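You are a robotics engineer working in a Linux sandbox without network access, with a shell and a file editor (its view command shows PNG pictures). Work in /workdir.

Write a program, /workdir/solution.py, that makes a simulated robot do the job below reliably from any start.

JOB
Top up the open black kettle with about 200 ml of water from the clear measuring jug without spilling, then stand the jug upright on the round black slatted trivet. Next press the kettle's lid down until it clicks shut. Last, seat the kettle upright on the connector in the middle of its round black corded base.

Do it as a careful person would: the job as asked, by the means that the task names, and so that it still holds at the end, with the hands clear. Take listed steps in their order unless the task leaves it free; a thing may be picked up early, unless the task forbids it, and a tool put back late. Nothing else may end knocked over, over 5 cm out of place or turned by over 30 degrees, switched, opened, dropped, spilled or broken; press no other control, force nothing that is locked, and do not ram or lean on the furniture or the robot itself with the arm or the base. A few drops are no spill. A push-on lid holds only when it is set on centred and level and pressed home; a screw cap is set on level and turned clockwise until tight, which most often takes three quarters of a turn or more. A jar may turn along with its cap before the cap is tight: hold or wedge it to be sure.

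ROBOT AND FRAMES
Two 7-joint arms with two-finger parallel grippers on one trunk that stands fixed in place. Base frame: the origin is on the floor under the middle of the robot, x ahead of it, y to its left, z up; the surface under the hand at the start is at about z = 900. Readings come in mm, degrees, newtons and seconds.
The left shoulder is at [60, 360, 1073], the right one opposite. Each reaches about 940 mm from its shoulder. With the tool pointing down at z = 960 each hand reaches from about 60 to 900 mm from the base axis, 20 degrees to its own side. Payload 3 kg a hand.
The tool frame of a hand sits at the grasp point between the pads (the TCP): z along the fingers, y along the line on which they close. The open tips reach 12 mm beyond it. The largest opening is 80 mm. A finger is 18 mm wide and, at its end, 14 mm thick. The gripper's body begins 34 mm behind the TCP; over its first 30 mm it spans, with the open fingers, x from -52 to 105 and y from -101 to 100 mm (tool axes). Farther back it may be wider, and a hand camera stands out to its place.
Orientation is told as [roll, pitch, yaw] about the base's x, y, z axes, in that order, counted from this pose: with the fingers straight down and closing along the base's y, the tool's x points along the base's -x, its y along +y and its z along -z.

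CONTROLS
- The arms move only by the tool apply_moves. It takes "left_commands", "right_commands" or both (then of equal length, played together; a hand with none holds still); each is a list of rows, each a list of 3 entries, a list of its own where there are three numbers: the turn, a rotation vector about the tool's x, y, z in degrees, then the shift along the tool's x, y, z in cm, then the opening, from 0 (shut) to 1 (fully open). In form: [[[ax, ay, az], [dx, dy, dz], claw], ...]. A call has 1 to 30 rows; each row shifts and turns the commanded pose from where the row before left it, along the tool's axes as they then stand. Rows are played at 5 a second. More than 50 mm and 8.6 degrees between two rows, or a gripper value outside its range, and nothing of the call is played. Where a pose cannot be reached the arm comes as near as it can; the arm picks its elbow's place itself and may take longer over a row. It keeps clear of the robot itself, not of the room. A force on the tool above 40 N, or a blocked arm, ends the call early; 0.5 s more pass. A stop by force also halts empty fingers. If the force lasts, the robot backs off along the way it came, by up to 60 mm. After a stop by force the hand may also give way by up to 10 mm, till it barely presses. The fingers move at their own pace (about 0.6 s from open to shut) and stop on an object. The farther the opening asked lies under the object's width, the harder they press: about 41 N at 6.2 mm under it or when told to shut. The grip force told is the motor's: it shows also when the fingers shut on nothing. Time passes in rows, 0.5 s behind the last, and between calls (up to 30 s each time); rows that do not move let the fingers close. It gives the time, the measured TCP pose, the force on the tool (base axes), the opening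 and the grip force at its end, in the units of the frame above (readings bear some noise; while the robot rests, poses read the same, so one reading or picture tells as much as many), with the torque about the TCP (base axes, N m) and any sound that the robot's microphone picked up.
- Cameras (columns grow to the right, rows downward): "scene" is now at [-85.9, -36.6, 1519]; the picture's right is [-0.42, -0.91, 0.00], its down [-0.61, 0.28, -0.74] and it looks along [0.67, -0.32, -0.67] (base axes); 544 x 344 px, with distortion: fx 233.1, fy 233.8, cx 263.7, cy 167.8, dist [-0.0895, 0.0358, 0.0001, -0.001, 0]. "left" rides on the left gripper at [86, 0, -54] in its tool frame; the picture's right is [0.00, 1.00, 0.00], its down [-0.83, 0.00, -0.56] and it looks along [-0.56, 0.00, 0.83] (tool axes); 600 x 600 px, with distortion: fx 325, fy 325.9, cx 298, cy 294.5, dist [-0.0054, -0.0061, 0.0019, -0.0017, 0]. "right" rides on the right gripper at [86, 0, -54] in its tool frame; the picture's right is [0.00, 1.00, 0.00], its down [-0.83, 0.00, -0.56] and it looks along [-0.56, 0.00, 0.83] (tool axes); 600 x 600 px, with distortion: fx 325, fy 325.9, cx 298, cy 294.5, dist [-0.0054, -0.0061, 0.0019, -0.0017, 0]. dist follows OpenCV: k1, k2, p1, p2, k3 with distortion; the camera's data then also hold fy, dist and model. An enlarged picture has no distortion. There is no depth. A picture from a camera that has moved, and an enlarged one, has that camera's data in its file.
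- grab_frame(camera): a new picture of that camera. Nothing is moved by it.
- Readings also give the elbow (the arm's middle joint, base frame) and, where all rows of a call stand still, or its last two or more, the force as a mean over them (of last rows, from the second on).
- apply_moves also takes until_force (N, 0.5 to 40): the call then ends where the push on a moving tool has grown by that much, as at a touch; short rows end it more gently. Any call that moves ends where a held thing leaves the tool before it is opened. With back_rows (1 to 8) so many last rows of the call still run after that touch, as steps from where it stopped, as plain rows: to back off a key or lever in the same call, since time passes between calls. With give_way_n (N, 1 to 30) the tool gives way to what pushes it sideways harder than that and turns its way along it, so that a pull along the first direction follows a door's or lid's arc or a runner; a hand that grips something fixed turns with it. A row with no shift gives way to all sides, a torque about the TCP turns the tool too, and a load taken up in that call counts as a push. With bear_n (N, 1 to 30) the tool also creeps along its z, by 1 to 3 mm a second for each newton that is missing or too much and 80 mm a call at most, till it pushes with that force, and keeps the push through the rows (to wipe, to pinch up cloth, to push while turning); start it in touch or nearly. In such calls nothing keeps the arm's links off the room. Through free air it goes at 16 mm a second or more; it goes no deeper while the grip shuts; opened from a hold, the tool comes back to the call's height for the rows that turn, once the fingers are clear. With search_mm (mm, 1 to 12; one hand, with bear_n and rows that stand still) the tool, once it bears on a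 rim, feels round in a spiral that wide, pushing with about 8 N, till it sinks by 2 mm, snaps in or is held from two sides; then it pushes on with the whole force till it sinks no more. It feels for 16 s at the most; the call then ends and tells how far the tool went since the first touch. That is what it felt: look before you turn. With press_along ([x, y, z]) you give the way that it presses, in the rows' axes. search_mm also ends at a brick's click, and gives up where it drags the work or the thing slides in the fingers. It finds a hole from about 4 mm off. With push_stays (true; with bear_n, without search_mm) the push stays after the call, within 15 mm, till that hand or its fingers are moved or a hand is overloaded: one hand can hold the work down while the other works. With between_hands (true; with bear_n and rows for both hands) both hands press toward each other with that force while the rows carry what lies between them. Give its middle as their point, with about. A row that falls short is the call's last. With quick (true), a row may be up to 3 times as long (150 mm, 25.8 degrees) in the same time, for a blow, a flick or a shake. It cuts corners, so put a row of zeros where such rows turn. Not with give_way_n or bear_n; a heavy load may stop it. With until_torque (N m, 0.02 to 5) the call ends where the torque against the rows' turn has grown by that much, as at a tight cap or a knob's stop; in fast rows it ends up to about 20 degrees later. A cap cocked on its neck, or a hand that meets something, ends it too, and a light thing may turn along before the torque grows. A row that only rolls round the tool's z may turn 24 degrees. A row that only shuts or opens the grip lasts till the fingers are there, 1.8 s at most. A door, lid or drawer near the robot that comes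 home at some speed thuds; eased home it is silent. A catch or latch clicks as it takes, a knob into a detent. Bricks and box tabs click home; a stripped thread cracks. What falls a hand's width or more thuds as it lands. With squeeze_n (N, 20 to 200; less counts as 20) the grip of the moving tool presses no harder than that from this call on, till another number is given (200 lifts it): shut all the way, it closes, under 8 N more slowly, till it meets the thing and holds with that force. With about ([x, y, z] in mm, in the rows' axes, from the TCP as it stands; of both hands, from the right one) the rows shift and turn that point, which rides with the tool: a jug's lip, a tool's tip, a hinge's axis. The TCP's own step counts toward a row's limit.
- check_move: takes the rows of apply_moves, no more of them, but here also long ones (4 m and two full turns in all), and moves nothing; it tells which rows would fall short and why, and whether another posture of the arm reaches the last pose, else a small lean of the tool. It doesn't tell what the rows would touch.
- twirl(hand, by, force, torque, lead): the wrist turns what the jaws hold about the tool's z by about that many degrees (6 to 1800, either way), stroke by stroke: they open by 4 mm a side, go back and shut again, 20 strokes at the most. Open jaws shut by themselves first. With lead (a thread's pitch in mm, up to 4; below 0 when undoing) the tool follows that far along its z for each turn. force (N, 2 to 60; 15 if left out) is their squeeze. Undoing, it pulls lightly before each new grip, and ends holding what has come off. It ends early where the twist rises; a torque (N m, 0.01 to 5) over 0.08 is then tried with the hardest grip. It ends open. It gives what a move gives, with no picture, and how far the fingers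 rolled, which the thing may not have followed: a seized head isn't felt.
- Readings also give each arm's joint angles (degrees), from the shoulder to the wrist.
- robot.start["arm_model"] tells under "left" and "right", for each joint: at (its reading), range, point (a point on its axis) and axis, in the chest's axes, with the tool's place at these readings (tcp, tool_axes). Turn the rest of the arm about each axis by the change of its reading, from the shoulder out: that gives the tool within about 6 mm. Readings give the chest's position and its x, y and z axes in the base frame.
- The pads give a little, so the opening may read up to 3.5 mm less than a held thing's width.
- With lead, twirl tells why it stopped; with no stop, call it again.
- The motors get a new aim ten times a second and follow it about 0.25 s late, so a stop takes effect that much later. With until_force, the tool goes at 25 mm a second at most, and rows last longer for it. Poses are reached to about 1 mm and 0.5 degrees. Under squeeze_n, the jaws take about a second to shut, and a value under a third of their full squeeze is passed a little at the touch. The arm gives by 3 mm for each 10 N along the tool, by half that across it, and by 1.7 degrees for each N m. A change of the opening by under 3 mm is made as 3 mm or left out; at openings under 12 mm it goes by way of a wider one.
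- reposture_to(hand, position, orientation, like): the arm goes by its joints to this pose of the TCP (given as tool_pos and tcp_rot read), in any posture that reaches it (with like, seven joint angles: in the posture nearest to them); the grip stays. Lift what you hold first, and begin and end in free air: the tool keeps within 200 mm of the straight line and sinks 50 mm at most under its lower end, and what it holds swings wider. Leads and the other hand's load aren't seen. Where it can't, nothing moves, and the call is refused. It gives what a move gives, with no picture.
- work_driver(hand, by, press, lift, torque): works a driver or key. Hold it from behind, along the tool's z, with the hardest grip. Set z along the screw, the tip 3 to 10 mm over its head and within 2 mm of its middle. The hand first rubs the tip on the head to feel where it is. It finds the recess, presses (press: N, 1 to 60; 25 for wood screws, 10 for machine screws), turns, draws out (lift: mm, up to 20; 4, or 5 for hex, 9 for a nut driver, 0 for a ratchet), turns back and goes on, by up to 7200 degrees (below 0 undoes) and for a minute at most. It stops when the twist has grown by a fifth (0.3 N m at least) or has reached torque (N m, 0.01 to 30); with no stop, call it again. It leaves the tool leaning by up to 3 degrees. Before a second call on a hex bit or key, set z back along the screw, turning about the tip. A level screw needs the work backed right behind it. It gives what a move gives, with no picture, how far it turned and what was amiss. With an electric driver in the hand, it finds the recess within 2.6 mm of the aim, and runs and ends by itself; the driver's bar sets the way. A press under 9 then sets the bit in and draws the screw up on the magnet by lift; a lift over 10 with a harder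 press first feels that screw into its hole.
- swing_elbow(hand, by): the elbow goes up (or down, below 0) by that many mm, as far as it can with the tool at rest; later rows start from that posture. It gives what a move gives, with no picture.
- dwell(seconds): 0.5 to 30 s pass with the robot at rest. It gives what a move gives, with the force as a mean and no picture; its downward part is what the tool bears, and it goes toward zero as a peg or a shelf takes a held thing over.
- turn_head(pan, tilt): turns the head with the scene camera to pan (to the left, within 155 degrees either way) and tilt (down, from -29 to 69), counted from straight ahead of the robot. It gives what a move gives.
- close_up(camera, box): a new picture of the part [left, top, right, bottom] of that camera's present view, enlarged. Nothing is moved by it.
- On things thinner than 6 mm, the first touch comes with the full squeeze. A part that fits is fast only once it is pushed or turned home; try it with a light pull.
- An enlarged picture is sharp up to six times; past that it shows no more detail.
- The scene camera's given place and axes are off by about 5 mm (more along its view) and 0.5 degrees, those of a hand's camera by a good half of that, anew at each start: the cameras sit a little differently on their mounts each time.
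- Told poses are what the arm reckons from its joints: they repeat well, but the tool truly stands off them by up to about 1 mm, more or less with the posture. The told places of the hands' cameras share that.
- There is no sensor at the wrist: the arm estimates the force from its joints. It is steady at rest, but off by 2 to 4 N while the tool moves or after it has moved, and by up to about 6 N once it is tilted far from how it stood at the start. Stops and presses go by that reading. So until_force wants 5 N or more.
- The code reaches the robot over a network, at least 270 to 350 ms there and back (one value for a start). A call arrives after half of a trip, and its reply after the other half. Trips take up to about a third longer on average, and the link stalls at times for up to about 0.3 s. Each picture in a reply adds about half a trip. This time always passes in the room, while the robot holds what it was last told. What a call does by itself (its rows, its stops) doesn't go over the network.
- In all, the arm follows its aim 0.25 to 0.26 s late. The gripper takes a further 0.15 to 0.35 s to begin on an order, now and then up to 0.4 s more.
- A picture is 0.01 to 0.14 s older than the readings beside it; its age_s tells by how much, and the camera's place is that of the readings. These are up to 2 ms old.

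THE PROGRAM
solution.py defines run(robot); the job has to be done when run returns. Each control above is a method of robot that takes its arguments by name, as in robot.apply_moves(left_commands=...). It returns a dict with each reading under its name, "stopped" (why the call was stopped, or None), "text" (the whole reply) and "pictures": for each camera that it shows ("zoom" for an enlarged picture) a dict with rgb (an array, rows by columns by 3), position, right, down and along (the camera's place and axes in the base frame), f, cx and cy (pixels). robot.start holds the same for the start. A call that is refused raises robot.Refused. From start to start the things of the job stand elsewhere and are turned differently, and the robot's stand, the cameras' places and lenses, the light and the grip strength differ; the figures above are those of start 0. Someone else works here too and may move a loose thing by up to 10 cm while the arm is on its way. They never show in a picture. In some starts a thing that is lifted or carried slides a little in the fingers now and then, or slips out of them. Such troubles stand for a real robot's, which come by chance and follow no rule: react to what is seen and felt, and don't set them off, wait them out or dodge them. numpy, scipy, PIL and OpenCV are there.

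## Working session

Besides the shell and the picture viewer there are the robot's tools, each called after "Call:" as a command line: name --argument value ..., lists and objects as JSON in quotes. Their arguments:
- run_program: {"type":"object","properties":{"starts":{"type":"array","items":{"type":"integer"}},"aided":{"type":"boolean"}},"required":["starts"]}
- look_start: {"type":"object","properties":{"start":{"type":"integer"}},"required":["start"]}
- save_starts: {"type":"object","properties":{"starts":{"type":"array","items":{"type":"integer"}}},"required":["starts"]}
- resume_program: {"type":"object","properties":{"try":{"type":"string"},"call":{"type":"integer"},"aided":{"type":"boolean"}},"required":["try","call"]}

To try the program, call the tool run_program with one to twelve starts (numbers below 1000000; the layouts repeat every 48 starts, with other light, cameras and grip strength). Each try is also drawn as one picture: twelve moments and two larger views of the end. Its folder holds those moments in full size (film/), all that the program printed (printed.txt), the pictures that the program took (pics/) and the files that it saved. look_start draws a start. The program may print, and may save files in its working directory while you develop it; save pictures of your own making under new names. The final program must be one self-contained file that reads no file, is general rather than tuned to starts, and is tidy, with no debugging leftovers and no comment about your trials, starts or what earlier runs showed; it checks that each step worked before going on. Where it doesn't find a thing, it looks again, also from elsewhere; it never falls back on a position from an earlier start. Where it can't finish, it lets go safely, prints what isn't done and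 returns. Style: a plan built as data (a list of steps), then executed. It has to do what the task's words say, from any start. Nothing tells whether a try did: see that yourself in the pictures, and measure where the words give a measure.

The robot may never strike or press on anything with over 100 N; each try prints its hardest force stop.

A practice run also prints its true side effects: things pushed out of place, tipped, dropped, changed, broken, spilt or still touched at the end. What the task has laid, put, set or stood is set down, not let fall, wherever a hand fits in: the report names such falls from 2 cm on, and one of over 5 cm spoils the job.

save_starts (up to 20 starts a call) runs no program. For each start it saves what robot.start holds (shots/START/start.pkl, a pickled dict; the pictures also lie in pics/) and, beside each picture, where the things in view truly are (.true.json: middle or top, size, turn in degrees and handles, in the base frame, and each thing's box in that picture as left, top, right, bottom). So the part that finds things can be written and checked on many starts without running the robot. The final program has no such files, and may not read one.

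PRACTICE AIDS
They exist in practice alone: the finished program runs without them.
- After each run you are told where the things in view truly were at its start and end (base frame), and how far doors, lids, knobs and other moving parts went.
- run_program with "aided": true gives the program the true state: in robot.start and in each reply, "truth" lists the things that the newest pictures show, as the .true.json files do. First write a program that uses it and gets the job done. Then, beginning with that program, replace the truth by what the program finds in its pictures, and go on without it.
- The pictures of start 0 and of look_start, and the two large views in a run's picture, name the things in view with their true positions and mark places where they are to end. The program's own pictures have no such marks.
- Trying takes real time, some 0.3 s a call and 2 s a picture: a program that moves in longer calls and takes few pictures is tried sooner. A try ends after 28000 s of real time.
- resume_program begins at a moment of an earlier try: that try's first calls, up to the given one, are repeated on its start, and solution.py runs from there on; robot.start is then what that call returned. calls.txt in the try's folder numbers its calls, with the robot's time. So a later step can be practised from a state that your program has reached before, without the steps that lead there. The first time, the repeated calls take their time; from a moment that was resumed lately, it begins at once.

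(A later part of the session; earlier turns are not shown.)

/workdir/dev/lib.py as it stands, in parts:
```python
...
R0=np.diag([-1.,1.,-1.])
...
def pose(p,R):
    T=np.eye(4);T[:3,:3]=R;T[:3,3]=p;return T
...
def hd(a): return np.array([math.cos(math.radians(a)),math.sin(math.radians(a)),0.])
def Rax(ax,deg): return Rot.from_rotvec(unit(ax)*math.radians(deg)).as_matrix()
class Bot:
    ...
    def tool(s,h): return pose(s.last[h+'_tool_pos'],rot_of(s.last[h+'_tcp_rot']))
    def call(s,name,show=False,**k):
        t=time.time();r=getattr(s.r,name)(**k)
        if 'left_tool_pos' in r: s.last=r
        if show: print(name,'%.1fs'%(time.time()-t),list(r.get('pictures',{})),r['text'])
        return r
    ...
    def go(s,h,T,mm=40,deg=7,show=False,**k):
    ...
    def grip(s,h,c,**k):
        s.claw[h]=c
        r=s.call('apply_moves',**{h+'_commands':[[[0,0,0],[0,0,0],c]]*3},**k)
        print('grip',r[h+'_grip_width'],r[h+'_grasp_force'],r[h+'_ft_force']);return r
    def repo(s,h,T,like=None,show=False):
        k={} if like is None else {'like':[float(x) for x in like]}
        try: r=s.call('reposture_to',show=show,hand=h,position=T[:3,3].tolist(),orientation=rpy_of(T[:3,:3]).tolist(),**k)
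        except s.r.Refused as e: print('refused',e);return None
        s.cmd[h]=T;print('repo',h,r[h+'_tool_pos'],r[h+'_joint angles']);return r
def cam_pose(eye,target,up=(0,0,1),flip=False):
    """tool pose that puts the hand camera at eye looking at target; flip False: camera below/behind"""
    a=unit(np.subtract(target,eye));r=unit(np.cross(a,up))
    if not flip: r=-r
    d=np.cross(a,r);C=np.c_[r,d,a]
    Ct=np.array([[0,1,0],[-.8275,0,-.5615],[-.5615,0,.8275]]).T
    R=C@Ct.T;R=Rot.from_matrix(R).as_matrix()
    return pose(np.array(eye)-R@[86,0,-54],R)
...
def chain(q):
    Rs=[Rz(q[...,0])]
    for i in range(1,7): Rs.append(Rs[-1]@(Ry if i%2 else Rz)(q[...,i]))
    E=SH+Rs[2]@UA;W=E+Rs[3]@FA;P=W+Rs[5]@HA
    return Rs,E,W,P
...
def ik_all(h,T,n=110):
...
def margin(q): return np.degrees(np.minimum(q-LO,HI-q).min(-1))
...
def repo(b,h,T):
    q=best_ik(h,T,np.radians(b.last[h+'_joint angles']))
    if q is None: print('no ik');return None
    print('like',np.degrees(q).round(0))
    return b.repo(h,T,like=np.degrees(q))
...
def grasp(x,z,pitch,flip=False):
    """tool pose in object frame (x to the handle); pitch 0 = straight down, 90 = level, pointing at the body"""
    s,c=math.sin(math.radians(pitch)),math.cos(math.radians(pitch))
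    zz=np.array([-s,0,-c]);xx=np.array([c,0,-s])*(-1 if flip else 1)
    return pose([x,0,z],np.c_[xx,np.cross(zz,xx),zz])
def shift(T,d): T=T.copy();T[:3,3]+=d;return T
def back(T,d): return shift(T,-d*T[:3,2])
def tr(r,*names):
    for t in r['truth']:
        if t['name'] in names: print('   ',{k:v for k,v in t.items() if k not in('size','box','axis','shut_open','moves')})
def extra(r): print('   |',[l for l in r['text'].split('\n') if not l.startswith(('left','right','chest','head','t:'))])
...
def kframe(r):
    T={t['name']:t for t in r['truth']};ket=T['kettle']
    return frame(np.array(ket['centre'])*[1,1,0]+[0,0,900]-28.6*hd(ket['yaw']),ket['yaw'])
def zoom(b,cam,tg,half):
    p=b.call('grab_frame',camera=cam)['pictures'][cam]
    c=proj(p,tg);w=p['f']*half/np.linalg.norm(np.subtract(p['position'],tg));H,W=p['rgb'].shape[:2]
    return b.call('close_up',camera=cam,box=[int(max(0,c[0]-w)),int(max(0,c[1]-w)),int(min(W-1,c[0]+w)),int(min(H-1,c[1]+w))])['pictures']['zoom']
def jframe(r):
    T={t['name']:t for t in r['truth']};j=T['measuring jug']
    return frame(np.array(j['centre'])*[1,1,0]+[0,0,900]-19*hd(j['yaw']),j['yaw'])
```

```bash
cd /workdir; d=$(ls -d runs/*_start8 | tail -1); cut -c1-230 $d/printed.txt; python3 - <<E
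import cv2,glob,numpy as np
fs=sorted(glob.glob('/workdir/$d/pics/*right.png'))[-4:]
ims=[cv2.resize(cv2.imread(f),(600,600)) for f in fs];print(fs)
cv2.imwrite('/workdir/v/a.png',np.vstack([np.hstack(ims[:2]),np.hstack(ims[-2:])]))
E
```

```text
grip 55.9 0.1 [0.0, 0.0, 0.0]
===== 80 130 10
like [-20. -36. -10. 136.   4.  81.  80.]
repo right [377.8, -528.3, 1178.4] [-21.1, -35.7, -9.3, 136.3, 4.4, 80.6, 79.7]
right at [378.0, -528.2, 1118.3] err [ 0.2 -0.1  0.4] [-0.1 -0.   0.1] q [-21.4, -34.9, -9.6, 144.5, 4.6, 71.8, 78.3] F [1.4, 2.1, 1.6] [-0.14, 0.2, 0.11] w 55.9 0.0 t 5.4
right at [383.4, -513.2, 1030.4] err [ 0.6  0.1 -0.3] [-0.1 -0.   0.2] q [-20.5, -30.6, -8.9, 154.8, 6.4, 57.2, 77.5] F [0.2, 0.7, 0.7] [-0.14, 0.06, -0.01] w 55.9 0.1 t 8.1
grip 21.9 29.0 [0.3, 0.4, 1.1]
    {'name': 'measuring jug', 'centre': [403.0, -456.0, 972.0], 'yaw': -109.0, 'tilt': 0, 'foot_top_z': [900.0, 1045.0], 'handles': [[376.0, -532.0, 980.0]]}
right at [382.8, -513.3, 1033.1] err [-0.1 -0.4  1.9] [-0.  -0.6  0.1] q [-20.7, -31.0, -8.5, 154.6, 5.8, 57.6, 78.0] F [0.3, 1.8, -4.1] [-0.43, 0.12, 0.05] w 21.9 29.1 t 10.9
    {'name': 'measuring jug', 'centre': [402.0, -457.0, 974.0], 'yaw': -109.0, 'tilt': 1, 'foot_top_z': [900.0, 1048.0], 'handles': [[376.0, -533.0, 983.0]]}
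right at [382.8, -513.5, 1045.4] err [ 0.1 -0.4 -0.4] [-0.1 -0.5  0.1] q [-20.8, -31.9, -8.4, 153.5, 5.8, 59.7, 78.3] F [-0.3, 0.3, -3.0] [-0.4, 0.05, -0.06] w 21.9 29.2 t 12.0
    {'name': 'measuring jug', 'centre': [400.0, -464.0, 980.0], 'yaw': -109.0, 'tilt': 7, 'foot_top_z': [897.0, 1063.0], 'handles': [[374.0, -538.0, 997.0]]}
right at [382.9, -514.0, 1069.6] err [-0.4 -0.1  0.3] [-0.  -0.3  0.1] q [-21.0, -33.4, -8.2, 150.8, 5.7, 63.9, 78.8] F [0.4, 0.6, -5.0] [-0.39, 0.28, -0.01] w 21.9 29.3 t 13.5
    {'name': 'measuring jug', 'centre': [400.0, -465.0, 1004.0], 'yaw': -109.0, 'tilt': 7, 'foot_top_z': [920.0, 1087.0], 'handles': [[374.0, -539.0, 1021.0]]}
    {'name': 'measuring jug', 'centre': [400.0, -465.0, 1004.0], 'yaw': -109.0, 'tilt': 8, 'foot_top_z': [920.0, 1088.0], 'handles': [[374.0, -539.0, 1022.0]]}
[0.64, 0.61, -4.77] [-0.36, 0.33, -0.02]
right at [383.0, -514.6, 1032.5] err [-0.5  0.2 -2.6] [-0.1  0.6  0.2] q [-20.8, -30.7, -9.1, 154.5, 7.0, 57.7, 76.9] F [0.1, -0.9, 4.7] [0.14, 0.13, 0.07] w 21.9 28.9 t 19.5
grip 55.9 0.1 [1.3, 0.0, 1.7]
    {'name': 'measuring jug', 'centre': [402.0, -459.0, 972.0], 'yaw': -109.0, 'tilt': 0, 'foot_top_z': [900.0, 1045.0], 'handles': [[376.0, -535.0, 980.0]]}
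right at [377.6, -528.6, 1119.3] err [-0.2 -0.4 -0.7] [-0.1  0.2  0.2] q [-22.3, -34.9, -9.0, 144.4, 5.2, 72.0, 77.9] F [0.6, 0.1, -0.3] [-0.05, 0.11, 0.04] w 55.9 0.1 t 23.5
===== 92 123 45
like [-23. -22. -30. 131.  28.  93.  56.]
repo right [356.9, -588.6, 1146.1] [-22.5, -21.7, -30.0, 130.9, 27.4, 92.7, 55.8]
right at [357.8, -587.8, 1086.9] err [0.5 0.1 0.1] [0.1 0.1 0.1] q [-22.4, -18.4, -30.8, 136.5, 28.2, 86.0, 50.4] F [0.4, 0.2, 3.9] [-0.26, 0.15, -0.08] w 55.9 0.1 t 26.5
right at [378.3, -528.1, 1023.5] err [ 0.3  0.1 -0.4] [0.1 0.  0.1] q [-19.5, -19.1, -26.3, 147.8, 33.3, 73.7, 49.3] F [1.1, 0.5, 3.7] [-0.29, 0.33, 0.09] w 55.9 0.0 t 29.4
grip 21.9 28.9 [0.9, 0.2, 3.5]
    {'name': 'measuring jug', 'centre': [402.0, -459.0, 972.0], 'yaw': -109.0, 'tilt': 0, 'foot_top_z': [900.0, 1045.0], 'handles': [[376.0, -535.0, 980.0]]}
right at [378.4, -527.8, 1026.5] err [-0.9  0.1  1.2] [ 0.2 -0.4  0.1] q [-19.6, -19.6, -26.0, 147.7, 32.9, 73.7, 50.0] F [1.9, 0.9, -0.5] [-0.47, 0.45, 0.12] w 21.9 29.2 t 32.4
    {'name': 'measuring jug', 'centre': [402.0, -460.0, 974.0], 'yaw': -109.0, 'tilt': 1, 'foot_top_z': [899.0, 1049.0], 'handles': [[375.0, -535.0, 983.0]]}
right at [378.5, -528.5, 1038.0] err [-0.3  0.4 -0.3] [ 0.1 -0.4  0.1] q [-19.9, -20.7, -25.8, 147.0, 32.4, 75.0, 51.2] F [1.1, 2.6, -0.6] [-0.55, 0.35, -0.07] w 21.9 28.8 t 33.4
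    {'name': 'measuring jug', 'centre': [400.0, -465.0, 979.0], 'yaw': -109.0, 'tilt': 6, 'foot_top_z': [897.0, 1061.0], 'handles': [[374.0, -540.0, 995.0]]}
right at [377.5, -528.2, 1062.8] err [-0.4 -0.6 -0.1] [-0.2  0.1 -0.1] q [-20.4, -23.1, -25.5, 145.5, 31.8, 77.9, 53.4] F [2.1, -0.5, -2.3] [-0.34, 0.45, 0.04] w 21.9 28.9 t 34.8
    {'name': 'measuring jug', 'centre': [396.0, -477.0, 992.0], 'yaw': -109.0, 'tilt': 17, 'foot_top_z': [897.0, 1086.0], 'handles': [[371.0, -547.0, 1022.0]]}
    {'name': 'measuring jug', 'centre': [396.0, -476.0, 991.0], 'yaw': -109.0, 'tilt': 17, 'foot_top_z': [897.0, 1086.0], 'handles': [[371.0, -547.0, 1022.0]]}
[2.36, 0.53, -2.1] [-0.39, 0.46, 0.06]
right at [378.1, -529.3, 1024.2] err [-0.   0.3 -1.7] [-0.2  0.4  0.1] q [-19.7, -19.0, -26.5, 147.7, 33.7, 73.9, 49.0] F [-0.3, -1.3, 5.5] [-0.08, 0.3, 0.06] w 22.1 28.8 t 40.7
grip 55.9 0.0 [1.0, -0.3, 3.7]
    {'name': 'measuring jug', 'centre': [402.0, -461.0, 972.0], 'yaw': -109.0, 'tilt': 0, 'foot_top_z': [900.0, 1045.0], 'handles': [[375.0, -537.0, 980.0]]}
right at [357.4, -588.2, 1086.8] err [ 0.1 -0.1 -0.1] [-0.3 -0.   0.1] q [-23.0, -18.7, -30.4, 136.8, 28.3, 85.7, 50.3] F [0.5, 1.0, 3.2] [-0.2, 0.25, -0.05] w 55.9 0.0 t 44.9
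===== 96 108 70
like [-18.  -1. -47. 126.  44. 110.  38.]
repo right [349.9, -614.1, 1099.3] [-23.7, -1.4, -41.2, 126.3, 43.5, 110.2, 37.6]
right at [349.1, -614.3, 1038.6] err [-0.4 -0.1 -0.5] [-0.   0.2 -0.2] q [-24.3, 5.8, -41.0, 128.5, 44.8, 107.2, 29.6] F [0.1, 0.7, 5.2] [-0.5, 0.31, 0.02] w 55.9 0.0 t 47.6
right at [376.5, -533.4, 1007.6] err [-0.3 -0.5  0.4] [ 0.1  0.  -0.1] q [-19.2, -1.4, -36.3, 141.3, 48.9, 95.0, 31.5] F [0.9, -1.6, 3.5] [-0.3, 0.15, 0.18] w 55.9 0.1 t 50.3
grip 21.9 28.7 [0.8, -1.8, 3.4]
    {'name': 'measuring jug', 'centre': [402.0, -461.0, 972.0], 'yaw': -109.0, 'tilt': 0, 'foot_top_z': [900.0, 1045.0], 'handles': [[375.0, -537.0, 980.0]]}
right at [376.9, -533.7, 1012.2] err [-0.7 -0.1  0.4] [-0.  -0.5 -0.1] q [-19.1, -2.5, -36.2, 141.3, 48.5, 94.7, 32.5] F [0.4, -0.6, 0.1] [-0.51, 0.28, -0.05] w 21.9 29.1 t 53.1
    {'name': 'measuring jug', 'centre': [402.0, -462.0, 974.0], 'yaw': -109.0, 'tilt': 2, 'foot_top_z': [899.0, 1050.0], 'handles': [[375.0, -538.0, 984.0]]}
right at [377.6, -533.7, 1022.2] err [-0.6  0.6  0.6] [ 0.1 -0.5 -0.1] q [-19.2, -3.9, -36.0, 141.1, 48.1, 95.0, 34.0] F [1.6, 0.2, -0.1] [-0.54, 0.38, 0.01] w 21.9 29.1 t 54.3
    {'name': 'measuring jug', 'centre': [401.0, -465.0, 979.0], 'yaw': -109.0, 'tilt': 6, 'foot_top_z': [897.0, 1060.0], 'handles': [[375.0, -539.0, 994.0]]}
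right at [376.7, -533.9, 1047.2] err [-0.8 -0.2  0.1] [ 0.1 -0.4 -0.1] q [-14.2, -7.9, -41.1, 140.7, 46.7, 95.7, 37.9] F [1.0, -0.5, 3.1] [-0.64, 0.38, 0.08] w 21.9 28.7 t 55.7
    {'name': 'measuring jug', 'centre': [396.0, -476.0, 988.0], 'yaw': -109.0, 'tilt': 18, 'foot_top_z': [892.0, 1084.0], 'handles': [[372.0, -546.0, 1020.0]]}
    {'name': 'measuring jug', 'centre': [397.0, -476.0, 988.0], 'yaw': -109.0, 'tilt': 18, 'foot_top_z': [892.0, 1085.0], 'handles': [[372.0, -546.0, 1021.0]]}
[1.8, 0.73, 0.69] [-0.7, 0.35, 0.02]
right at [376.4, -533.7, 1008.2] err [ 0.2 -0.5 -0.1] [-0.   0.5 -0.2] q [-14.0, -1.1, -41.6, 141.1, 49.1, 95.5, 31.3] F [0.9, -1.5, 5.7] [-0.13, 0.24, -0.01] w 21.9 29.2 t 61.6
grip 55.9 0.1 [0.5, -0.4, 5.1]
    {'name': 'measuring jug', 'centre': [402.0, -461.0, 972.0], 'yaw': -109.0, 'tilt': 0, 'foot_top_z': [900.0, 1045.0], 'handles': [[375.0, -537.0, 980.0]]}
right at [349.2, -614.1, 1038.5] err [-0.4 -0.1 -0.3] [-0.1 -0.1 -0.1] q [-19.6, 6.0, -45.8, 128.6, 44.9, 107.3, 29.5] F [2.0, -1.7, 5.0] [-0.43, 0.39, 0.2] w 55.9 0.2 t 64.9
===== 84 128 45
like [-26. -22. -26. 131.  29.  93.  56.]
repo right [360.0, -582.6, 1151.4] [-26.0, -22.0, -26.1, 131.1, 28.6, 92.9, 56.1]
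right at [360.0, -582.6, 1092.4] err [ 0.5 -0.1 -0.5] [-0.2  0.1  0.1] q [-25.9, -18.8, -26.9, 136.7, 29.3, 86.5, 50.6] F [1.4, 1.6, 3.1] [-0.45, 0.31, 0.04] w 55.9 0.1 t 68.0
right at [380.9, -522.3, 1028.1] err [0.2 0.  0. ] [-0.1  0.   0.1] q [-22.8, -19.5, -22.3, 148.0, 34.7, 74.1, 49.4] F [0.3, 0.3, 3.7] [-0.27, 0.2, -0.08] w 55.9 0.0 t 70.9
grip 21.9 29.5 [-0.1, 0.1, 3.6]
    {'name': 'measuring jug', 'centre': [402.0, -461.0, 972.0], 'yaw': -109.0, 'tilt': 0, 'foot_top_z': [900.0, 1045.0], 'handles': [[375.0, -537.0, 980.0]]}
right at [380.9, -522.2, 1031.8] err [-0.7 -0.   1. ] [-0.1 -0.5  0.1] q [-22.9, -20.2, -22.0, 147.9, 34.1, 74.2, 50.2] F [1.2, 0.1, 0.0] [-0.55, 0.44, -0.15] w 21.9 28.9 t 73.8
    {'name': 'measuring jug', 'centre': [401.0, -463.0, 974.0], 'yaw': -109.0, 'tilt': 2, 'foot_top_z': [899.0, 1049.0], 'handles': [[375.0, -538.0, 984.0]]}
right at [381.4, -522.3, 1042.1] err [-0.4  0.5  0.9] [-0.1 -0.5  0.1] q [-23.1, -21.2, -21.8, 147.3, 33.7, 75.3, 51.4] F [1.1, -0.8, -2.6] [-0.31, 0.32, 0.03] w 21.9 28.6 t 74.8
    {'name': 'measuring jug', 'centre': [400.0, -468.0, 979.0], 'yaw': -109.0, 'tilt': 7, 'foot_top_z': [897.0, 1061.0], 'handles': [[374.0, -542.0, 996.0]]}
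right at [380.8, -522.3, 1068.1] err [ 0.2 -0.1  0. ] [-0.1 -0.4  0.1] q [-23.5, -23.4, -21.5, 145.5, 32.8, 78.4, 54.1] F [-0.1, 0.8, -0.4] [-0.45, 0.25, -0.02] w 21.9 28.9 t 76.4
    {'name': 'measuring jug', 'centre': [399.0, -470.0, 1003.0], 'yaw': -109.0, 'tilt': 9, 'foot_top_z': [918.0, 1088.0], 'handles': [[373.0, -544.0, 1023.0]]}
    {'name': 'measuring jug', 'centre': [399.0, -470.0, 1002.0], 'yaw': -109.0, 'tilt': 9, 'foot_top_z': [918.0, 1087.0], 'handles': [[373.0, -544.0, 1022.0]]}
[0.38, 0.92, -0.78] [-0.47, 0.26, -0.12]
right at [380.9, -523.9, 1029.8] err [ 0.3  0.5 -2.2] [-0.2  1.   0.2] q [-22.9, -19.2, -22.8, 147.6, 35.1, 75.0, 49.0] F [0.5, -2.0, 5.6] [0.05, 0.2, 0.04] w 21.9 28.8 t 82.3
grip 55.9 0.0 [0.5, 0.5, 5.3]
    {'name': 'measuring jug', 'centre': [401.0, -464.0, 972.0], 'yaw': -109.0, 'tilt': 0, 'foot_top_z': [900.0, 1045.0], 'handles': [[375.0, -540.0, 980.0]]}
right at [359.7, -583.1, 1092.1] err [-0.1 -0.2 -0.7] [-0.3 -0.1  0.2] q [-26.2, -19.0, -26.7, 136.9, 29.2, 86.3, 50.7] F [1.3, 0.9, 2.2] [-0.3, 0.25, -0.05] w 55.9 0.1 t 86.0
['/workdir/runs/010_start8/pics/013_right.png', '/workdir/runs/010_start8/pics/028_right.png', '/workdir/runs/010_start8/pics/044_right.png', '/workdir/runs/010_start8/pics/059_right.png']
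```

View /workdir/v/a.png

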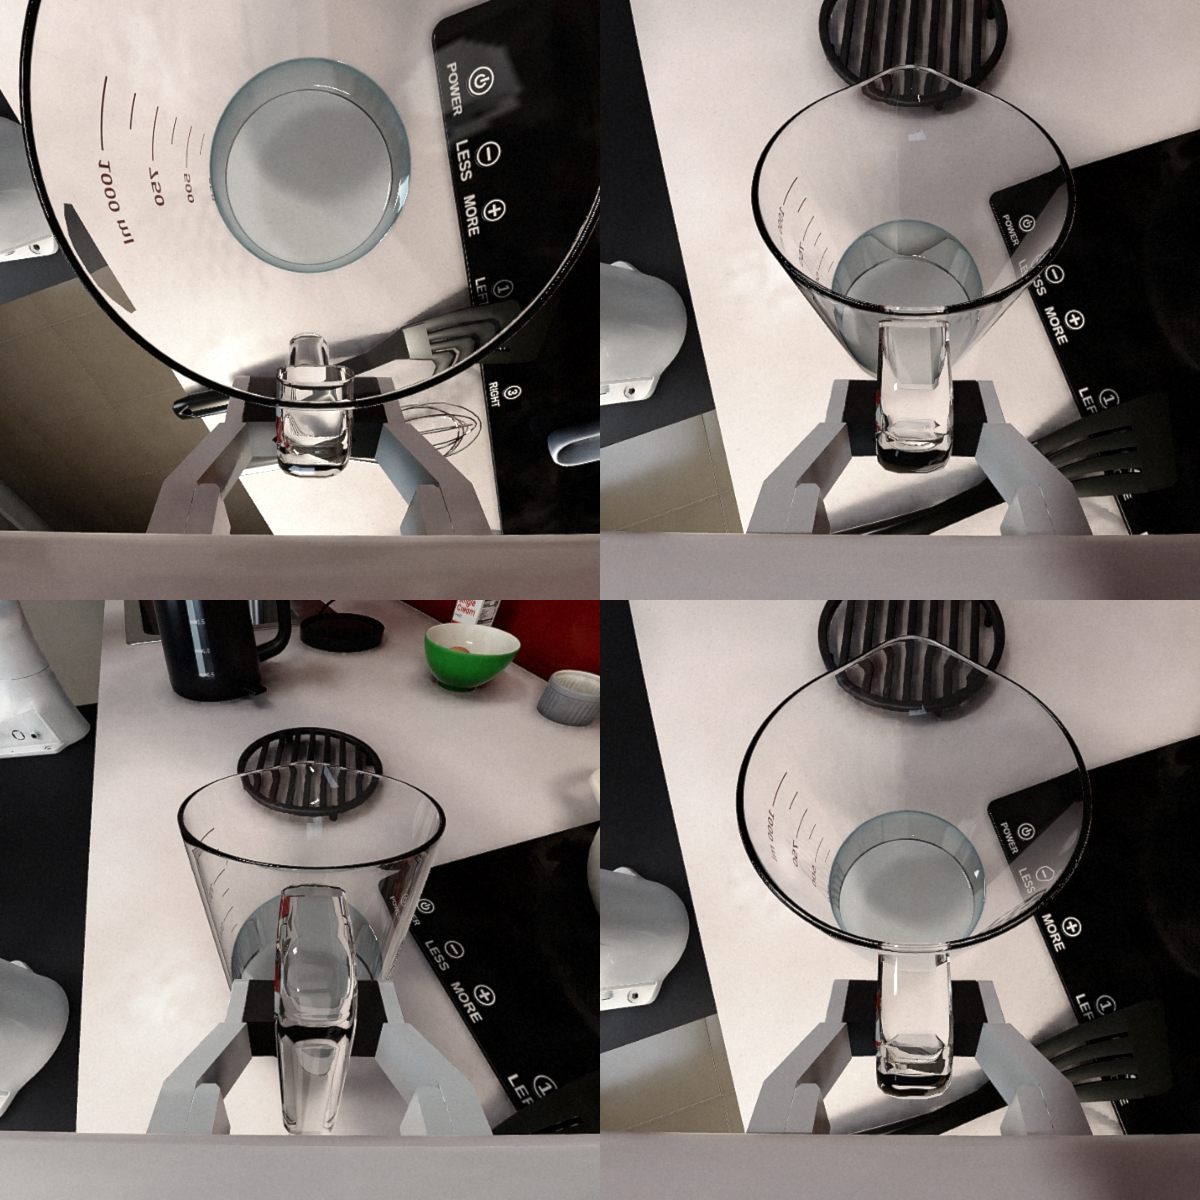

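```bash
cd /workdir && cat > dev/e7.py <<'E'
def run(robot):
    b=Bot(robot);h='right'
    J=jframe(robot.start);K=kframe(robot.start)
    b.grip(h,.7)
    Gj=grasp(78,129,35,True);G=J@Gj
    repo(b,h,shift(back(G,90),[0,0,60]));b.go(h,back(G,90));b.call('grab_frame',camera=h)
    b.go(h,G,mm=10);r=b.grip(h,0);b.call('grab_frame',camera=h)
    r=b.go(h,shift(G,[0,0,60]),mm=8);tr(r,'measuring jug');b.call('grab_frame',camera=h)
    az=-135
    def at(tilt,d,hh):
        R=Rax([0,0,1],az)@Rax([0,1,0],-tilt);lip=K[:3,3]+hd(az)*d+[0,0,196+hh]
        return pose(lip-R@[-72,0,145],R)@Gj
    eye=K[:3,3]+hd(az-90)*330+[0,0,360]
    repo(b,'left',cam_pose(eye,K[:3,3]+[0,0,220]))
    r=b.go(h,shift(G,[0,0,170]),mm=15)
    r=b.go(h,at(0,120,100),mm=15,deg=4);tr(r,'measuring jug')
    r=b.go(h,at(35,30,55),mm=10,deg=3);tr(r,'measuring jug')
    for t in (45,50,54,58,62,66):
        r=b.go(h,at(t,25,40),mm=5,deg=1);tr(r,'measuring jug');extra(r)
        if t>=50:
            zoom(b,'left',K[:3,3]+[0,0,240],130);b.call('grab_frame',camera=h)
            r=b.call('dwell',seconds=2);extra(r);print(r['right_mean force'])
    r=b.go(h,at(35,30,55),mm=10,deg=3);tr(r,'measuring jug');b.call('grab_frame',camera=h)
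    r=b.go(h,at(-8,120,100),mm=15,deg=4);tr(r,'measuring jug');b.call('grab_frame',camera=h)
    print(r['truth'])
E
cat dev/lib.py dev/e7.py > solution.py
```

```text
(no output)
```

Call:
run_program --starts '[8]' --aided true

```text
start 8: the program ran to its end; ended at 68 s after 43 calls; force stops 0; side effects: spilled 235 ml or g; jug is still touched; something was spilt; picture: runs/011_start8/film.png
truly, at the start (base frame, mm): measuring jug middle [403.0, -456.0, 972.0], turned -109.0 degrees; kettle middle [462.0, 95.0, 998.0], turned -5.0 degrees; trivet top [493.0, -216.0, 918.0], turned 67.0 degrees; kettle lid middle [484.0, 94.0, 1156.0], turned to 81.8 degrees (shut 0.0, open 82.0); kettle base top [729.0, 237.0, 917.0], turned 8.0 degrees; tap spout middle [662.0, 590.0, 1172.0], turned to 0.0 degrees (shut 0.0, open 60.0)
truly, at the end (base frame, mm): measuring jug middle [313.0, -120.0, 1107.0], turned -130.0 degrees; kettle middle [462.0, 95.0, 998.0], turned -5.0 degrees; kettle lid middle [484.0, 94.0, 1156.0], turned to 81.8 degrees (shut 0.0, open 82.0); kettle base top [729.0, 237.0, 917.0], turned 8.0 degrees; trivet middle [493.0, -216.0, 909.0], turned 67.0 degrees; kettle switch middle [478.0, -3.0, 922.0], turned to 0.0 degrees (shut 0.0, open 14.0); tap spout middle [662.0, 590.0, 1172.0], turned to 0.0 degrees (shut 0.0, open 60.0)
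truly, parts that move: kettle lid turns from 0 (shut) to 82 (open) degrees: 81.8 at the start, 81.8 to 81.8 on the way, 81.8 at the end; tap spout turns from 0 (shut) to 60 (open) degrees: 0 at the start, 0 to 0 on the way, 0 at the end; left zone key slides from 0 (shut) to 2 (open) mm: -0 at the start, -0 to -0 on the way, -0 at the end; plus key slides from 0 (shut) to 2 (open) mm: -0 at the start, -0 to -0 on the way, -0 at the end; minus key slides from 0 (shut) to 2 (open) mm: -0 at the start, -0 to -0 on the way, -0 at the end; hob power key slides from 0 (shut) to 2 (open) mm: -0 at the start, -0 to -0 on the way, -0 at the end; right zone key slides from 0 (shut) to 2 (open) mm: -0 at the start, -0 to -0 on the way, -0 at the end; middle zone key slides from 0 (shut) to 2 (open) mm: -0 at the start, -0 to -0 on the way, -0 at the end
aw': -130.0, 'tilt': 74, 'foot_top_z': [1091.0, 1297.0], 'handles': [[339.0, -88.0, 1273.0]]}
   | []
   | []
[-1.48, -0.38, -3.95]
right at [379.6, -40.9, 1270.2] err [-32.2  59.7  15.1] [-2.6 -0.1 -4.3] q [-90.1, -78.5, 46.7, 72.7, 46.6, 153.3, 106.1] F [-0.7, -0.7, -3.6] [0.11, -0.15, 0.06] w 21.8 28.8 t 56.0
    {'name': 'measuring jug', 'centre': [352.0, -74.0, 1202.0], 'yaw': -130.0, 'tilt': 78, 'foot_top_z': [1103.0, 1302.0], 'handles': [[346.0, -81.0, 1282.0]]}
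   | []
   | []
[-0.58, -0.82, -3.51]
right at [339.8, -87.5, 1227.8] err [-35.   64.5  -3.9] [ 0.1 -0.5 -5. ] q [-75.7, -93.8, 35.5, 115.8, 62.5, 139.7, 107.5] F [1.9, 0.6, -1.5] [-0.03, 0.21, 0.05] w 21.8 29.1 t 63.4
    {'name': 'measuring jug', 'centre': [338.0, -89.0, 1147.0], 'yaw': -130.0, 'tilt': 48, 'foot_top_z': [1034.0, 1260.0], 'handles': [[307.0, -127.0, 1212.0]]}
right at [283.9, -155.6, 1173.6] err [ -3.7  73.2 -23. ] [ 3.3 -7.2 -3.9] q [-32.4, -98.7, 31.3, 161.1, 68.8, 100.0, 118.8] F [0.4, 1.2, 0.9] [-0.4, 0.29, -0.13] w 21.8 29.0 t 67.2
    {'name': 'measuring jug', 'centre': [313.0, -120.0, 1107.0], 'yaw': -130.0, 'tilt': 11, 'foot_top_z': [1019.0, 1195.0], 'handles': [[264.0, -180.0, 1130.0]]}
[{'name': 'measuring jug', 'centre': [313.0, -120.0, 1107.0], 'size': [173.0, 120.0, 145.0], 'yaw': -130.0, 'tilt': 11, 'foot_top_z': [1019.0, 1195.0], 'handles': [[264.0, -180.0, 1130.0]]}, {'name': 'kettle', 'centre': [462.0, 95.0, 998.0], 'size': [219.0, 156.0, 196.0], 'yaw': -5.0, 'tilt': 0, 'foot_top_z': [900.0, 1096.0], 'handles': [[556.0, 87.0, 1013.0]]}, {'name': 'trivet', 'top': [493.0, -216.0, 918.0], 'size': [122.0, 122.0], 'yaw': 67.0}, {'name': 'kettle lid', 'centre': [484.0, 94.0, 1156.0], 'handles': [[505.0, 92.0, 1176.0]], 'moves': 'turns', 'axis': [0.09, 1.0, 0.0], 'pivot': [492.0, 93.0, 1099.0], 'now': 81.8, 'shut_open': [0.0, 82.0]}, {'name': 'kettle base', 'top': [729.0, 237.0, 917.0], 'size': [20.0, 20.0], 'yaw': 8.0}, {'name': 'trivet', 'centre': [493.0, -216.0, 909.0], 'size': [180.0, 180.0, 18.0], 'yaw': 67.0, 'tilt': 0, 'foot_top_z': [900.0, 918.0]}, {'name': 'kettle switch', 'centre': [478.0, -3.0, 922.0], 'handles': [[480.0, -8.0, 926.0]], 'moves': 'turns', 'axis': [0.91, 0.42, 0.0], 'pivot': [462.0, 32.0, 922.0], 'now': 0.0, 'shut_open':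 [0.0, 14.0]}, {'name': 'tap spout', 'centre': [662.0, 590.0, 1172.0], 'handles': [[550.0, 590.0, 1136.0]], 'moves': 'turns', 'axis': [0.0, 0.0, 1.0], 'pivot': [740.0, 590.0, 992.0], 'now': 0.0, 'shut_open': [0.0, 60.0]}]
```

```bash
cd /workdir; d=$(ls -d runs/*_start8 | tail -1); cut -c1-200 $d/printed.txt | grep -v '^like'; tail -1 $d/printed.txt; python3 - <<E
import cv2,glob,numpy as np
fs=sorted(glob.glob('/workdir/$d/pics/*right.png'))[1:]
zs=sorted(glob.glob('/workdir/$d/pics/*zoom.png'));print(fs,zs)
ims=[cv2.resize(cv2.imread(f),(400,400),interpolation=cv2.INTER_AREA) for f in fs]+[cv2.resize(cv2.imread(f),(400,400))[::-1,::-1] for f in zs]
while len(ims)%5: ims.append(ims[0]*0)
cv2.imwrite('/workdir/v/a.png',np.vstack([np.hstack(ims[i:i+5]) for i in range(0,len(ims),5)]))
E
```

```text
grip 55.9 0.1 [0.0, 0.0, 0.0]
repo right [366.5, -560.8, 1162.9] [-38.8, -26.1, -9.1, 132.9, 26.6, 90.5, 58.7]
right at [366.6, -560.7, 1102.6] err [-0.3 -0.3 -0. ] [ 0.2 -0.   0. ] q [-38.5, -24.0, -9.2, 139.6, 27.0, 82.7, 54.6] F [2.3, 0.0, 2.2] [-0.24, 0.39, 0.13] w 55.9 0.0 t 5.8
right at [384.1, -511.8, 1029.0] err [0.1 0.3 0. ] [ 0.2 -0.1  0. ] q [-35.0, -23.1, -5.1, 150.3, 32.5, 69.9, 53.4] F [2.2, 0.3, 4.2] [-0.23, 0.36, -0.04] w 55.9 0.1 t 9.1
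grip 21.9 28.9 [2.4, -0.6, 3.7]
right at [384.0, -512.0, 1088.1] err [-0.6  0.3  0.7] [ 0.2 -0.1  0.1] q [-35.3, -27.6, -5.4, 145.3, 30.4, 78.0, 58.4] F [0.3, 1.0, -0.6] [-0.58, 0.31, -0.11] w 21.9 29.3 t 13.9
    {'name': 'measuring jug', 'centre': [399.0, -467.0, 1022.0], 'yaw': -109.0, 'tilt': 10, 'foot_top_z': [935.0, 1109.0], 'handles': [[374.0, -540.0, 1044.0]]}
refused it found no way there; nothing moved
right at [383.8, -512.1, 1199.0] err [-0.2  0.1 -0.2] [ 0.3 -0.1  0. ] q [-35.0, -30.7, -6.4, 132.2, 28.9, 92.1, 66.4] F [1.5, 0.4, -3.0] [-0.19, 0.27, -0.07] w 21.9 29.0 t 17.1
right at [270.3, -170.4, 1183.5] err [-26.5  74.  -22.8] [ 3.3  0.1 -4.1] q [-32.2, -98.6, 27.0, 160.7, 64.1, 101.7, 118.6] F [0.4, 1.2, -1.6] [-0.36, 0.25, -0.11] w 21.9 29.2 t 23.0
    {'name': 'measuring jug', 'centre': [299.0, -136.0, 1116.0], 'yaw': -130.0, 'tilt': 13, 'foot_top_z': [1027.0, 1206.0], 'handles': [[249.0, -195.0, 1141.0]]}
right at [339.7, -88.2, 1227.3] err [-35.6  65.   -3.4] [-0.1  0.5 -4.8] q [-57.0, -79.5, 43.9, 119.2, 53.9, 121.7, 118.9] F [0.4, -0.4, -3.4] [0.03, 0.14, -0.01] w 21.9 29.4 t 26.3
    {'name': 'measuring jug', 'centre': [338.0, -90.0, 1147.0], 'yaw': -130.0, 'tilt': 47, 'foot_top_z': [1034.0, 1260.0], 'handles': [[307.0, -127.0, 1211.0]]}
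right at [352.6, -72.2, 1234.0] err [-34.9  62.8   2.8] [-0.8 -0.1 -4.9] q [-66.7, -79.2, 46.8, 106.9, 51.3, 131.2, 116.1] F [1.3, 1.0, -5.3] [0.09, 0.16, 0.08] w 21.9 28.9 t 29.4
    {'name': 'measuring jug', 'centre': [342.0, -85.0, 1155.0], 'yaw': -130.0, 'tilt': 58, 'foot_top_z': [1043.0, 1267.0], 'handles': [[318.0, -113.0, 1227.0]]}
   | []
right at [357.7, -66.0, 1243.9] err [-35.2  62.    6. ] [-1.3 -0.1 -4.9] q [-71.8, -79.0, 47.2, 99.7, 49.6, 136.4, 114.0] F [0.6, -0.8, -5.0] [0.13, -0.12, -0.02] w 21.9 29.3 t 31.5
    {'name': 'measuring jug', 'centre': [342.0, -84.0, 1167.0], 'yaw': -130.0, 'tilt': 63, 'foot_top_z': [1057.0, 1277.0], 'handles': [[323.0, -107.0, 1242.0]]}
   | []
   | []
[0.03, -0.37, -4.73]
right at [363.1, -60.8, 1252.0] err [-35.   62.1   7.8] [-1.6 -0.1 -4.8] q [-76.9, -79.4, 46.9, 93.4, 48.9, 141.1, 111.5] F [0.5, -0.7, -5.8] [0.07, 0.02, -0.04] w 21.8 29.0 t 37.6
    {'name': 'measuring jug', 'centre': [344.0, -83.0, 1177.0], 'yaw': -130.0, 'tilt': 67, 'foot_top_z': [1069.0, 1285.0], 'handles': [[328.0, -102.0, 1253.0]]}
   | []
   | []
[0.66, -0.75, -5.9]
right at [368.4, -54.5, 1258.3] err [-34.   61.4  10.6] [-1.8 -0.  -4.8] q [-81.5, -79.6, 46.7, 87.0, 48.2, 145.5, 109.3] F [0.3, 0.1, -5.4] [0.02, -0.05, 0.17] w 21.8 29.6 t 43.8
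    {'name': 'measuring jug', 'centre': [346.0, -80.0, 1185.0], 'yaw': -129.0, 'tilt': 70, 'foot_top_z': [1079.0, 1291.0], 'handles': [[334.0, -96.0, 1263.0]]}
   | []
   | []
[0.22, 0.05, -5.04]
right at [373.7, -47.6, 1264.7] err [-33.2  60.3  12.7] [-2.4  0.1 -4.5] q [-85.1, -78.6, 47.2, 80.4, 47.0, 148.8, 108.3] F [-1.0, -0.6, -4.1] [0.16, -0.12, 0.19] w 21.8 29.3 t 49.8
    {'name': 'measuring jug', 'centre': [349.0, -77.0, 1194.0], 'yaw': -130.0, 'tilt': 74, 'foot_top_z': [1091.0, 1297.0], 'handles': [[339.0, -88.0, 1273.0]]}
   | []
   | []
[-1.48, -0.38, -3.95]
right at [379.6, -40.9, 1270.2] err [-32.2  59.7  15.1] [-2.6 -0.1 -4.3] q [-90.1, -78.5, 46.7, 72.7, 46.6, 153.3, 106.1] F [-0.7, -0.7, -3.6] [0.11, -0.15, 0.06] w 21.8 28.8 t 56.0
    {'name': 'measuring jug', 'centre': [352.0, -74.0, 1202.0], 'yaw': -130.0, 'tilt': 78, 'foot_top_z': [1103.0, 1302.0], 'handles': [[346.0, -81.0, 1282.0]]}
   | []
   | []
[-0.58, -0.82, -3.51]
right at [339.8, -87.5, 1227.8] err [-35.   64.5  -3.9] [ 0.1 -0.5 -5. ] q [-75.7, -93.8, 35.5, 115.8, 62.5, 139.7, 107.5] F [1.9, 0.6, -1.5] [-0.03, 0.21, 0.05] w 21.8 29.1 t 63.4
    {'name': 'measuring jug', 'centre': [338.0, -89.0, 1147.0], 'yaw': -130.0, 'tilt': 48, 'foot_top_z': [1034.0, 1260.0], 'handles': [[307.0, -127.0, 1212.0]]}
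right at [283.9, -155.6, 1173.6] err [ -3.7  73.2 -23. ] [ 3.3 -7.2 -3.9] q [-32.4, -98.7, 31.3, 161.1, 68.8, 100.0, 118.8] F [0.4, 1.2, 0.9] [-0.4, 0.29, -0.13] w 21.8 29.0 t 67.2
    {'name': 'measuring jug', 'centre': [313.0, -120.0, 1107.0], 'yaw': -130.0, 'tilt': 11, 'foot_top_z': [1019.0, 1195.0], 'handles': [[264.0, -180.0, 1130.0]]}
[{'name': 'measuring jug', 'centre': [313.0, -120.0, 1107.0], 'size': [173.0, 120.0, 145.0], 'yaw': -130.0, 'tilt': 11, 'foot_top_z': [1019.0, 1195.0], 'handles': [[264.0, -180.0, 1130.0]]}, {'name': 
[{'name': 'measuring jug', 'centre': [313.0, -120.0, 1107.0], 'size': [173.0, 120.0, 145.0], 'yaw': -130.0, 'tilt': 11, 'foot_top_z': [1019.0, 1195.0], 'handles': [[264.0, -180.0, 1130.0]]}, {'name': 'kettle', 'centre': [462.0, 95.0, 998.0], 'size': [219.0, 156.0, 196.0], 'yaw': -5.0, 'tilt': 0, 'foot_top_z': [900.0, 1096.0], 'handles': [[556.0, 87.0, 1013.0]]}, {'name': 'trivet', 'top': [493.0, -216.0, 918.0], 'size': [122.0, 122.0], 'yaw': 67.0}, {'name': 'kettle lid', 'centre': [484.0, 94.0, 1156.0], 'handles': [[505.0, 92.0, 1176.0]], 'moves': 'turns', 'axis': [0.09, 1.0, 0.0], 'pivot': [492.0, 93.0, 1099.0], 'now': 81.8, 'shut_open': [0.0, 82.0]}, {'name': 'kettle base', 'top': [729.0, 237.0, 917.0], 'size': [20.0, 20.0], 'yaw': 8.0}, {'name': 'trivet', 'centre': [493.0, -216.0, 909.0], 'size': [180.0, 180.0, 18.0], 'yaw': 67.0, 'tilt': 0, 'foot_top_z': [900.0, 918.0]}, {'name': 'kettle switch', 'centre': [478.0, -3.0, 922.0], 'handles': [[480.0, -8.0, 926.0]], 'moves': 'turns', 'axis': [0.91, 0.42, 0.0], 'pivot': [462.0, 32.0, 922.0], 'now': 0.0, 'shut_open': [0.0, 14.0]}, {'name': 'tap spout', 'centre': [662.0, 590.0, 1172.0], 'handles': [[550.0, 590.0, 1136.0]], 'moves': 'turns', 'axis': [0.0, 0.0, 1.0], 'pivot': [740.0, 590.0, 992.0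], 'now': 0.0, 'shut_open': [0.0, 60.0]}]
['/workdir/runs/011_start8/pics/005_right.png', '/workdir/runs/011_start8/pics/009_right.png', '/workdir/runs/011_start8/pics/011_right.png', '/workdir/runs/011_start8/pics/023_right.png', '/workdir/runs/011_start8/pics/029_right.png', '/workdir/runs/011_start8/pics/035_right.png', '/workdir/runs/011_start8/pics/041_right.png', '/workdir/runs/011_start8/pics/047_right.png', '/workdir/runs/011_start8/pics/051_right.png', '/workdir/runs/011_start8/pics/054_right.png'] ['/workdir/runs/011_start8/pics/022_zoom.png', '/workdir/runs/011_start8/pics/028_zoom.png', '/workdir/runs/011_start8/pics/034_zoom.png', '/workdir/runs/011_start8/pics/040_zoom.png', '/workdir/runs/011_start8/pics/046_zoom.png']
```

View /workdir/v/a.png

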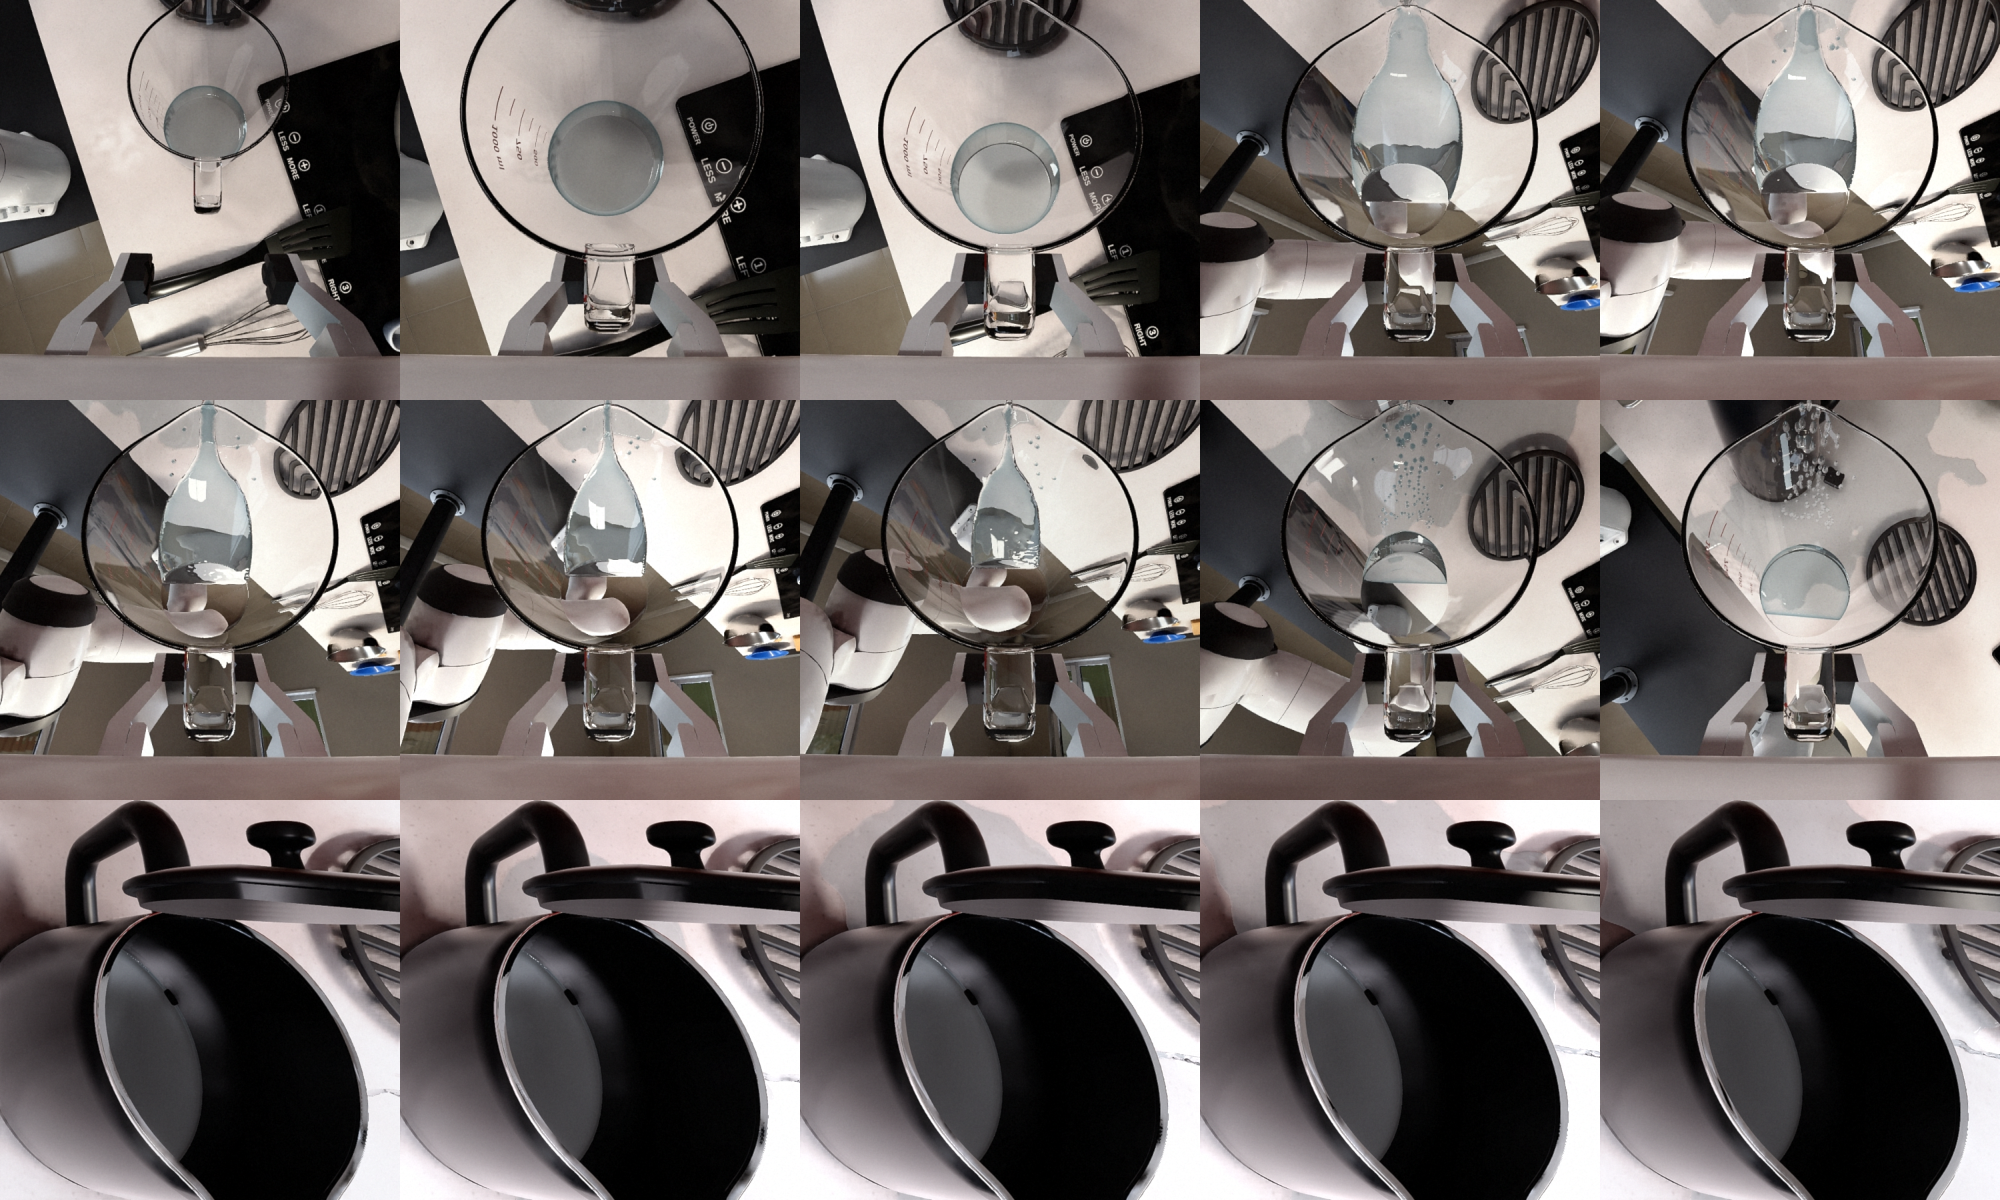

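```bash
cd /workdir && cat > dev/e8.py <<'E'
def run(robot):
    b=Bot(robot);rng=np.random.default_rng(1);data=[]
    b.repo('left',pose([300,560,1400],R0))
    h='right'
    def rnd():
        return pose([rng.uniform(300,600),rng.uniform(-400,100),rng.uniform(1280,1350)],Rax([0,0,1],rng.uniform(-180,180))@Rax([0,1,0],rng.uniform(-55,55))@R0)
    for trial in range(14):
        while True:
            A=rnd();Q=ik_all(h,A)
            if len(Q)==0: continue
            Q=Q[(margin(Q)>15)&(chain(Q)[1][:,2]>1230)]
            if len(Q): break
        q=Q[rng.integers(len(Q))]
        if b.repo(h,A,like=np.degrees(q)) is None: continue
        B=rnd();B[:3,:3]=Rax(rng.normal(size=3)*[1,1,2],rng.uniform(30,80))@A[:3,:3]
        if B[2,2]>-.3: B[:3,:3]=Rax([0,0,1],rng.uniform(-80,80))@A[:3,:3]
        rows=b.rows(A,B,1,12,2.5);seq=[(b.last[h+'_joint angles'],b.tool(h),None)]
        r=b.call('check_move',right_commands=b.rows(A,B,1,400,60));print('CHECK',r['text'])
        for i in range(0,len(rows),6):
            r=b.call('apply_moves',right_commands=rows[i:i+6]);seq.append((r[h+'_joint angles'],b.tool(h),len(rows[i:i+6])))
            print(r[h+'_joint angles'],r['stopped'],[l for l in r['text'].split('\n') if not l.startswith(('left_','right_','chest','head','t:','right joints'))])
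        data.append(seq)
        if trial%4==0:
            for by in(40,-80):
                try:
                    r=b.call('swing_elbow',hand=h,by=by);print('swing',by,r[h+'_joint angles'],r['right_elbow'],r['t'],[l for l in r['text'].split('\n') if not l.startswith(('left_','right_','chest','head','t:','right joints'))])
                except robot.Refused as e: print(e)
    pickle.dump(data,open('data.pkl','wb'))
E
cat dev/lib.py dev/e8.py > solution.py
```

```text
(no output)
```

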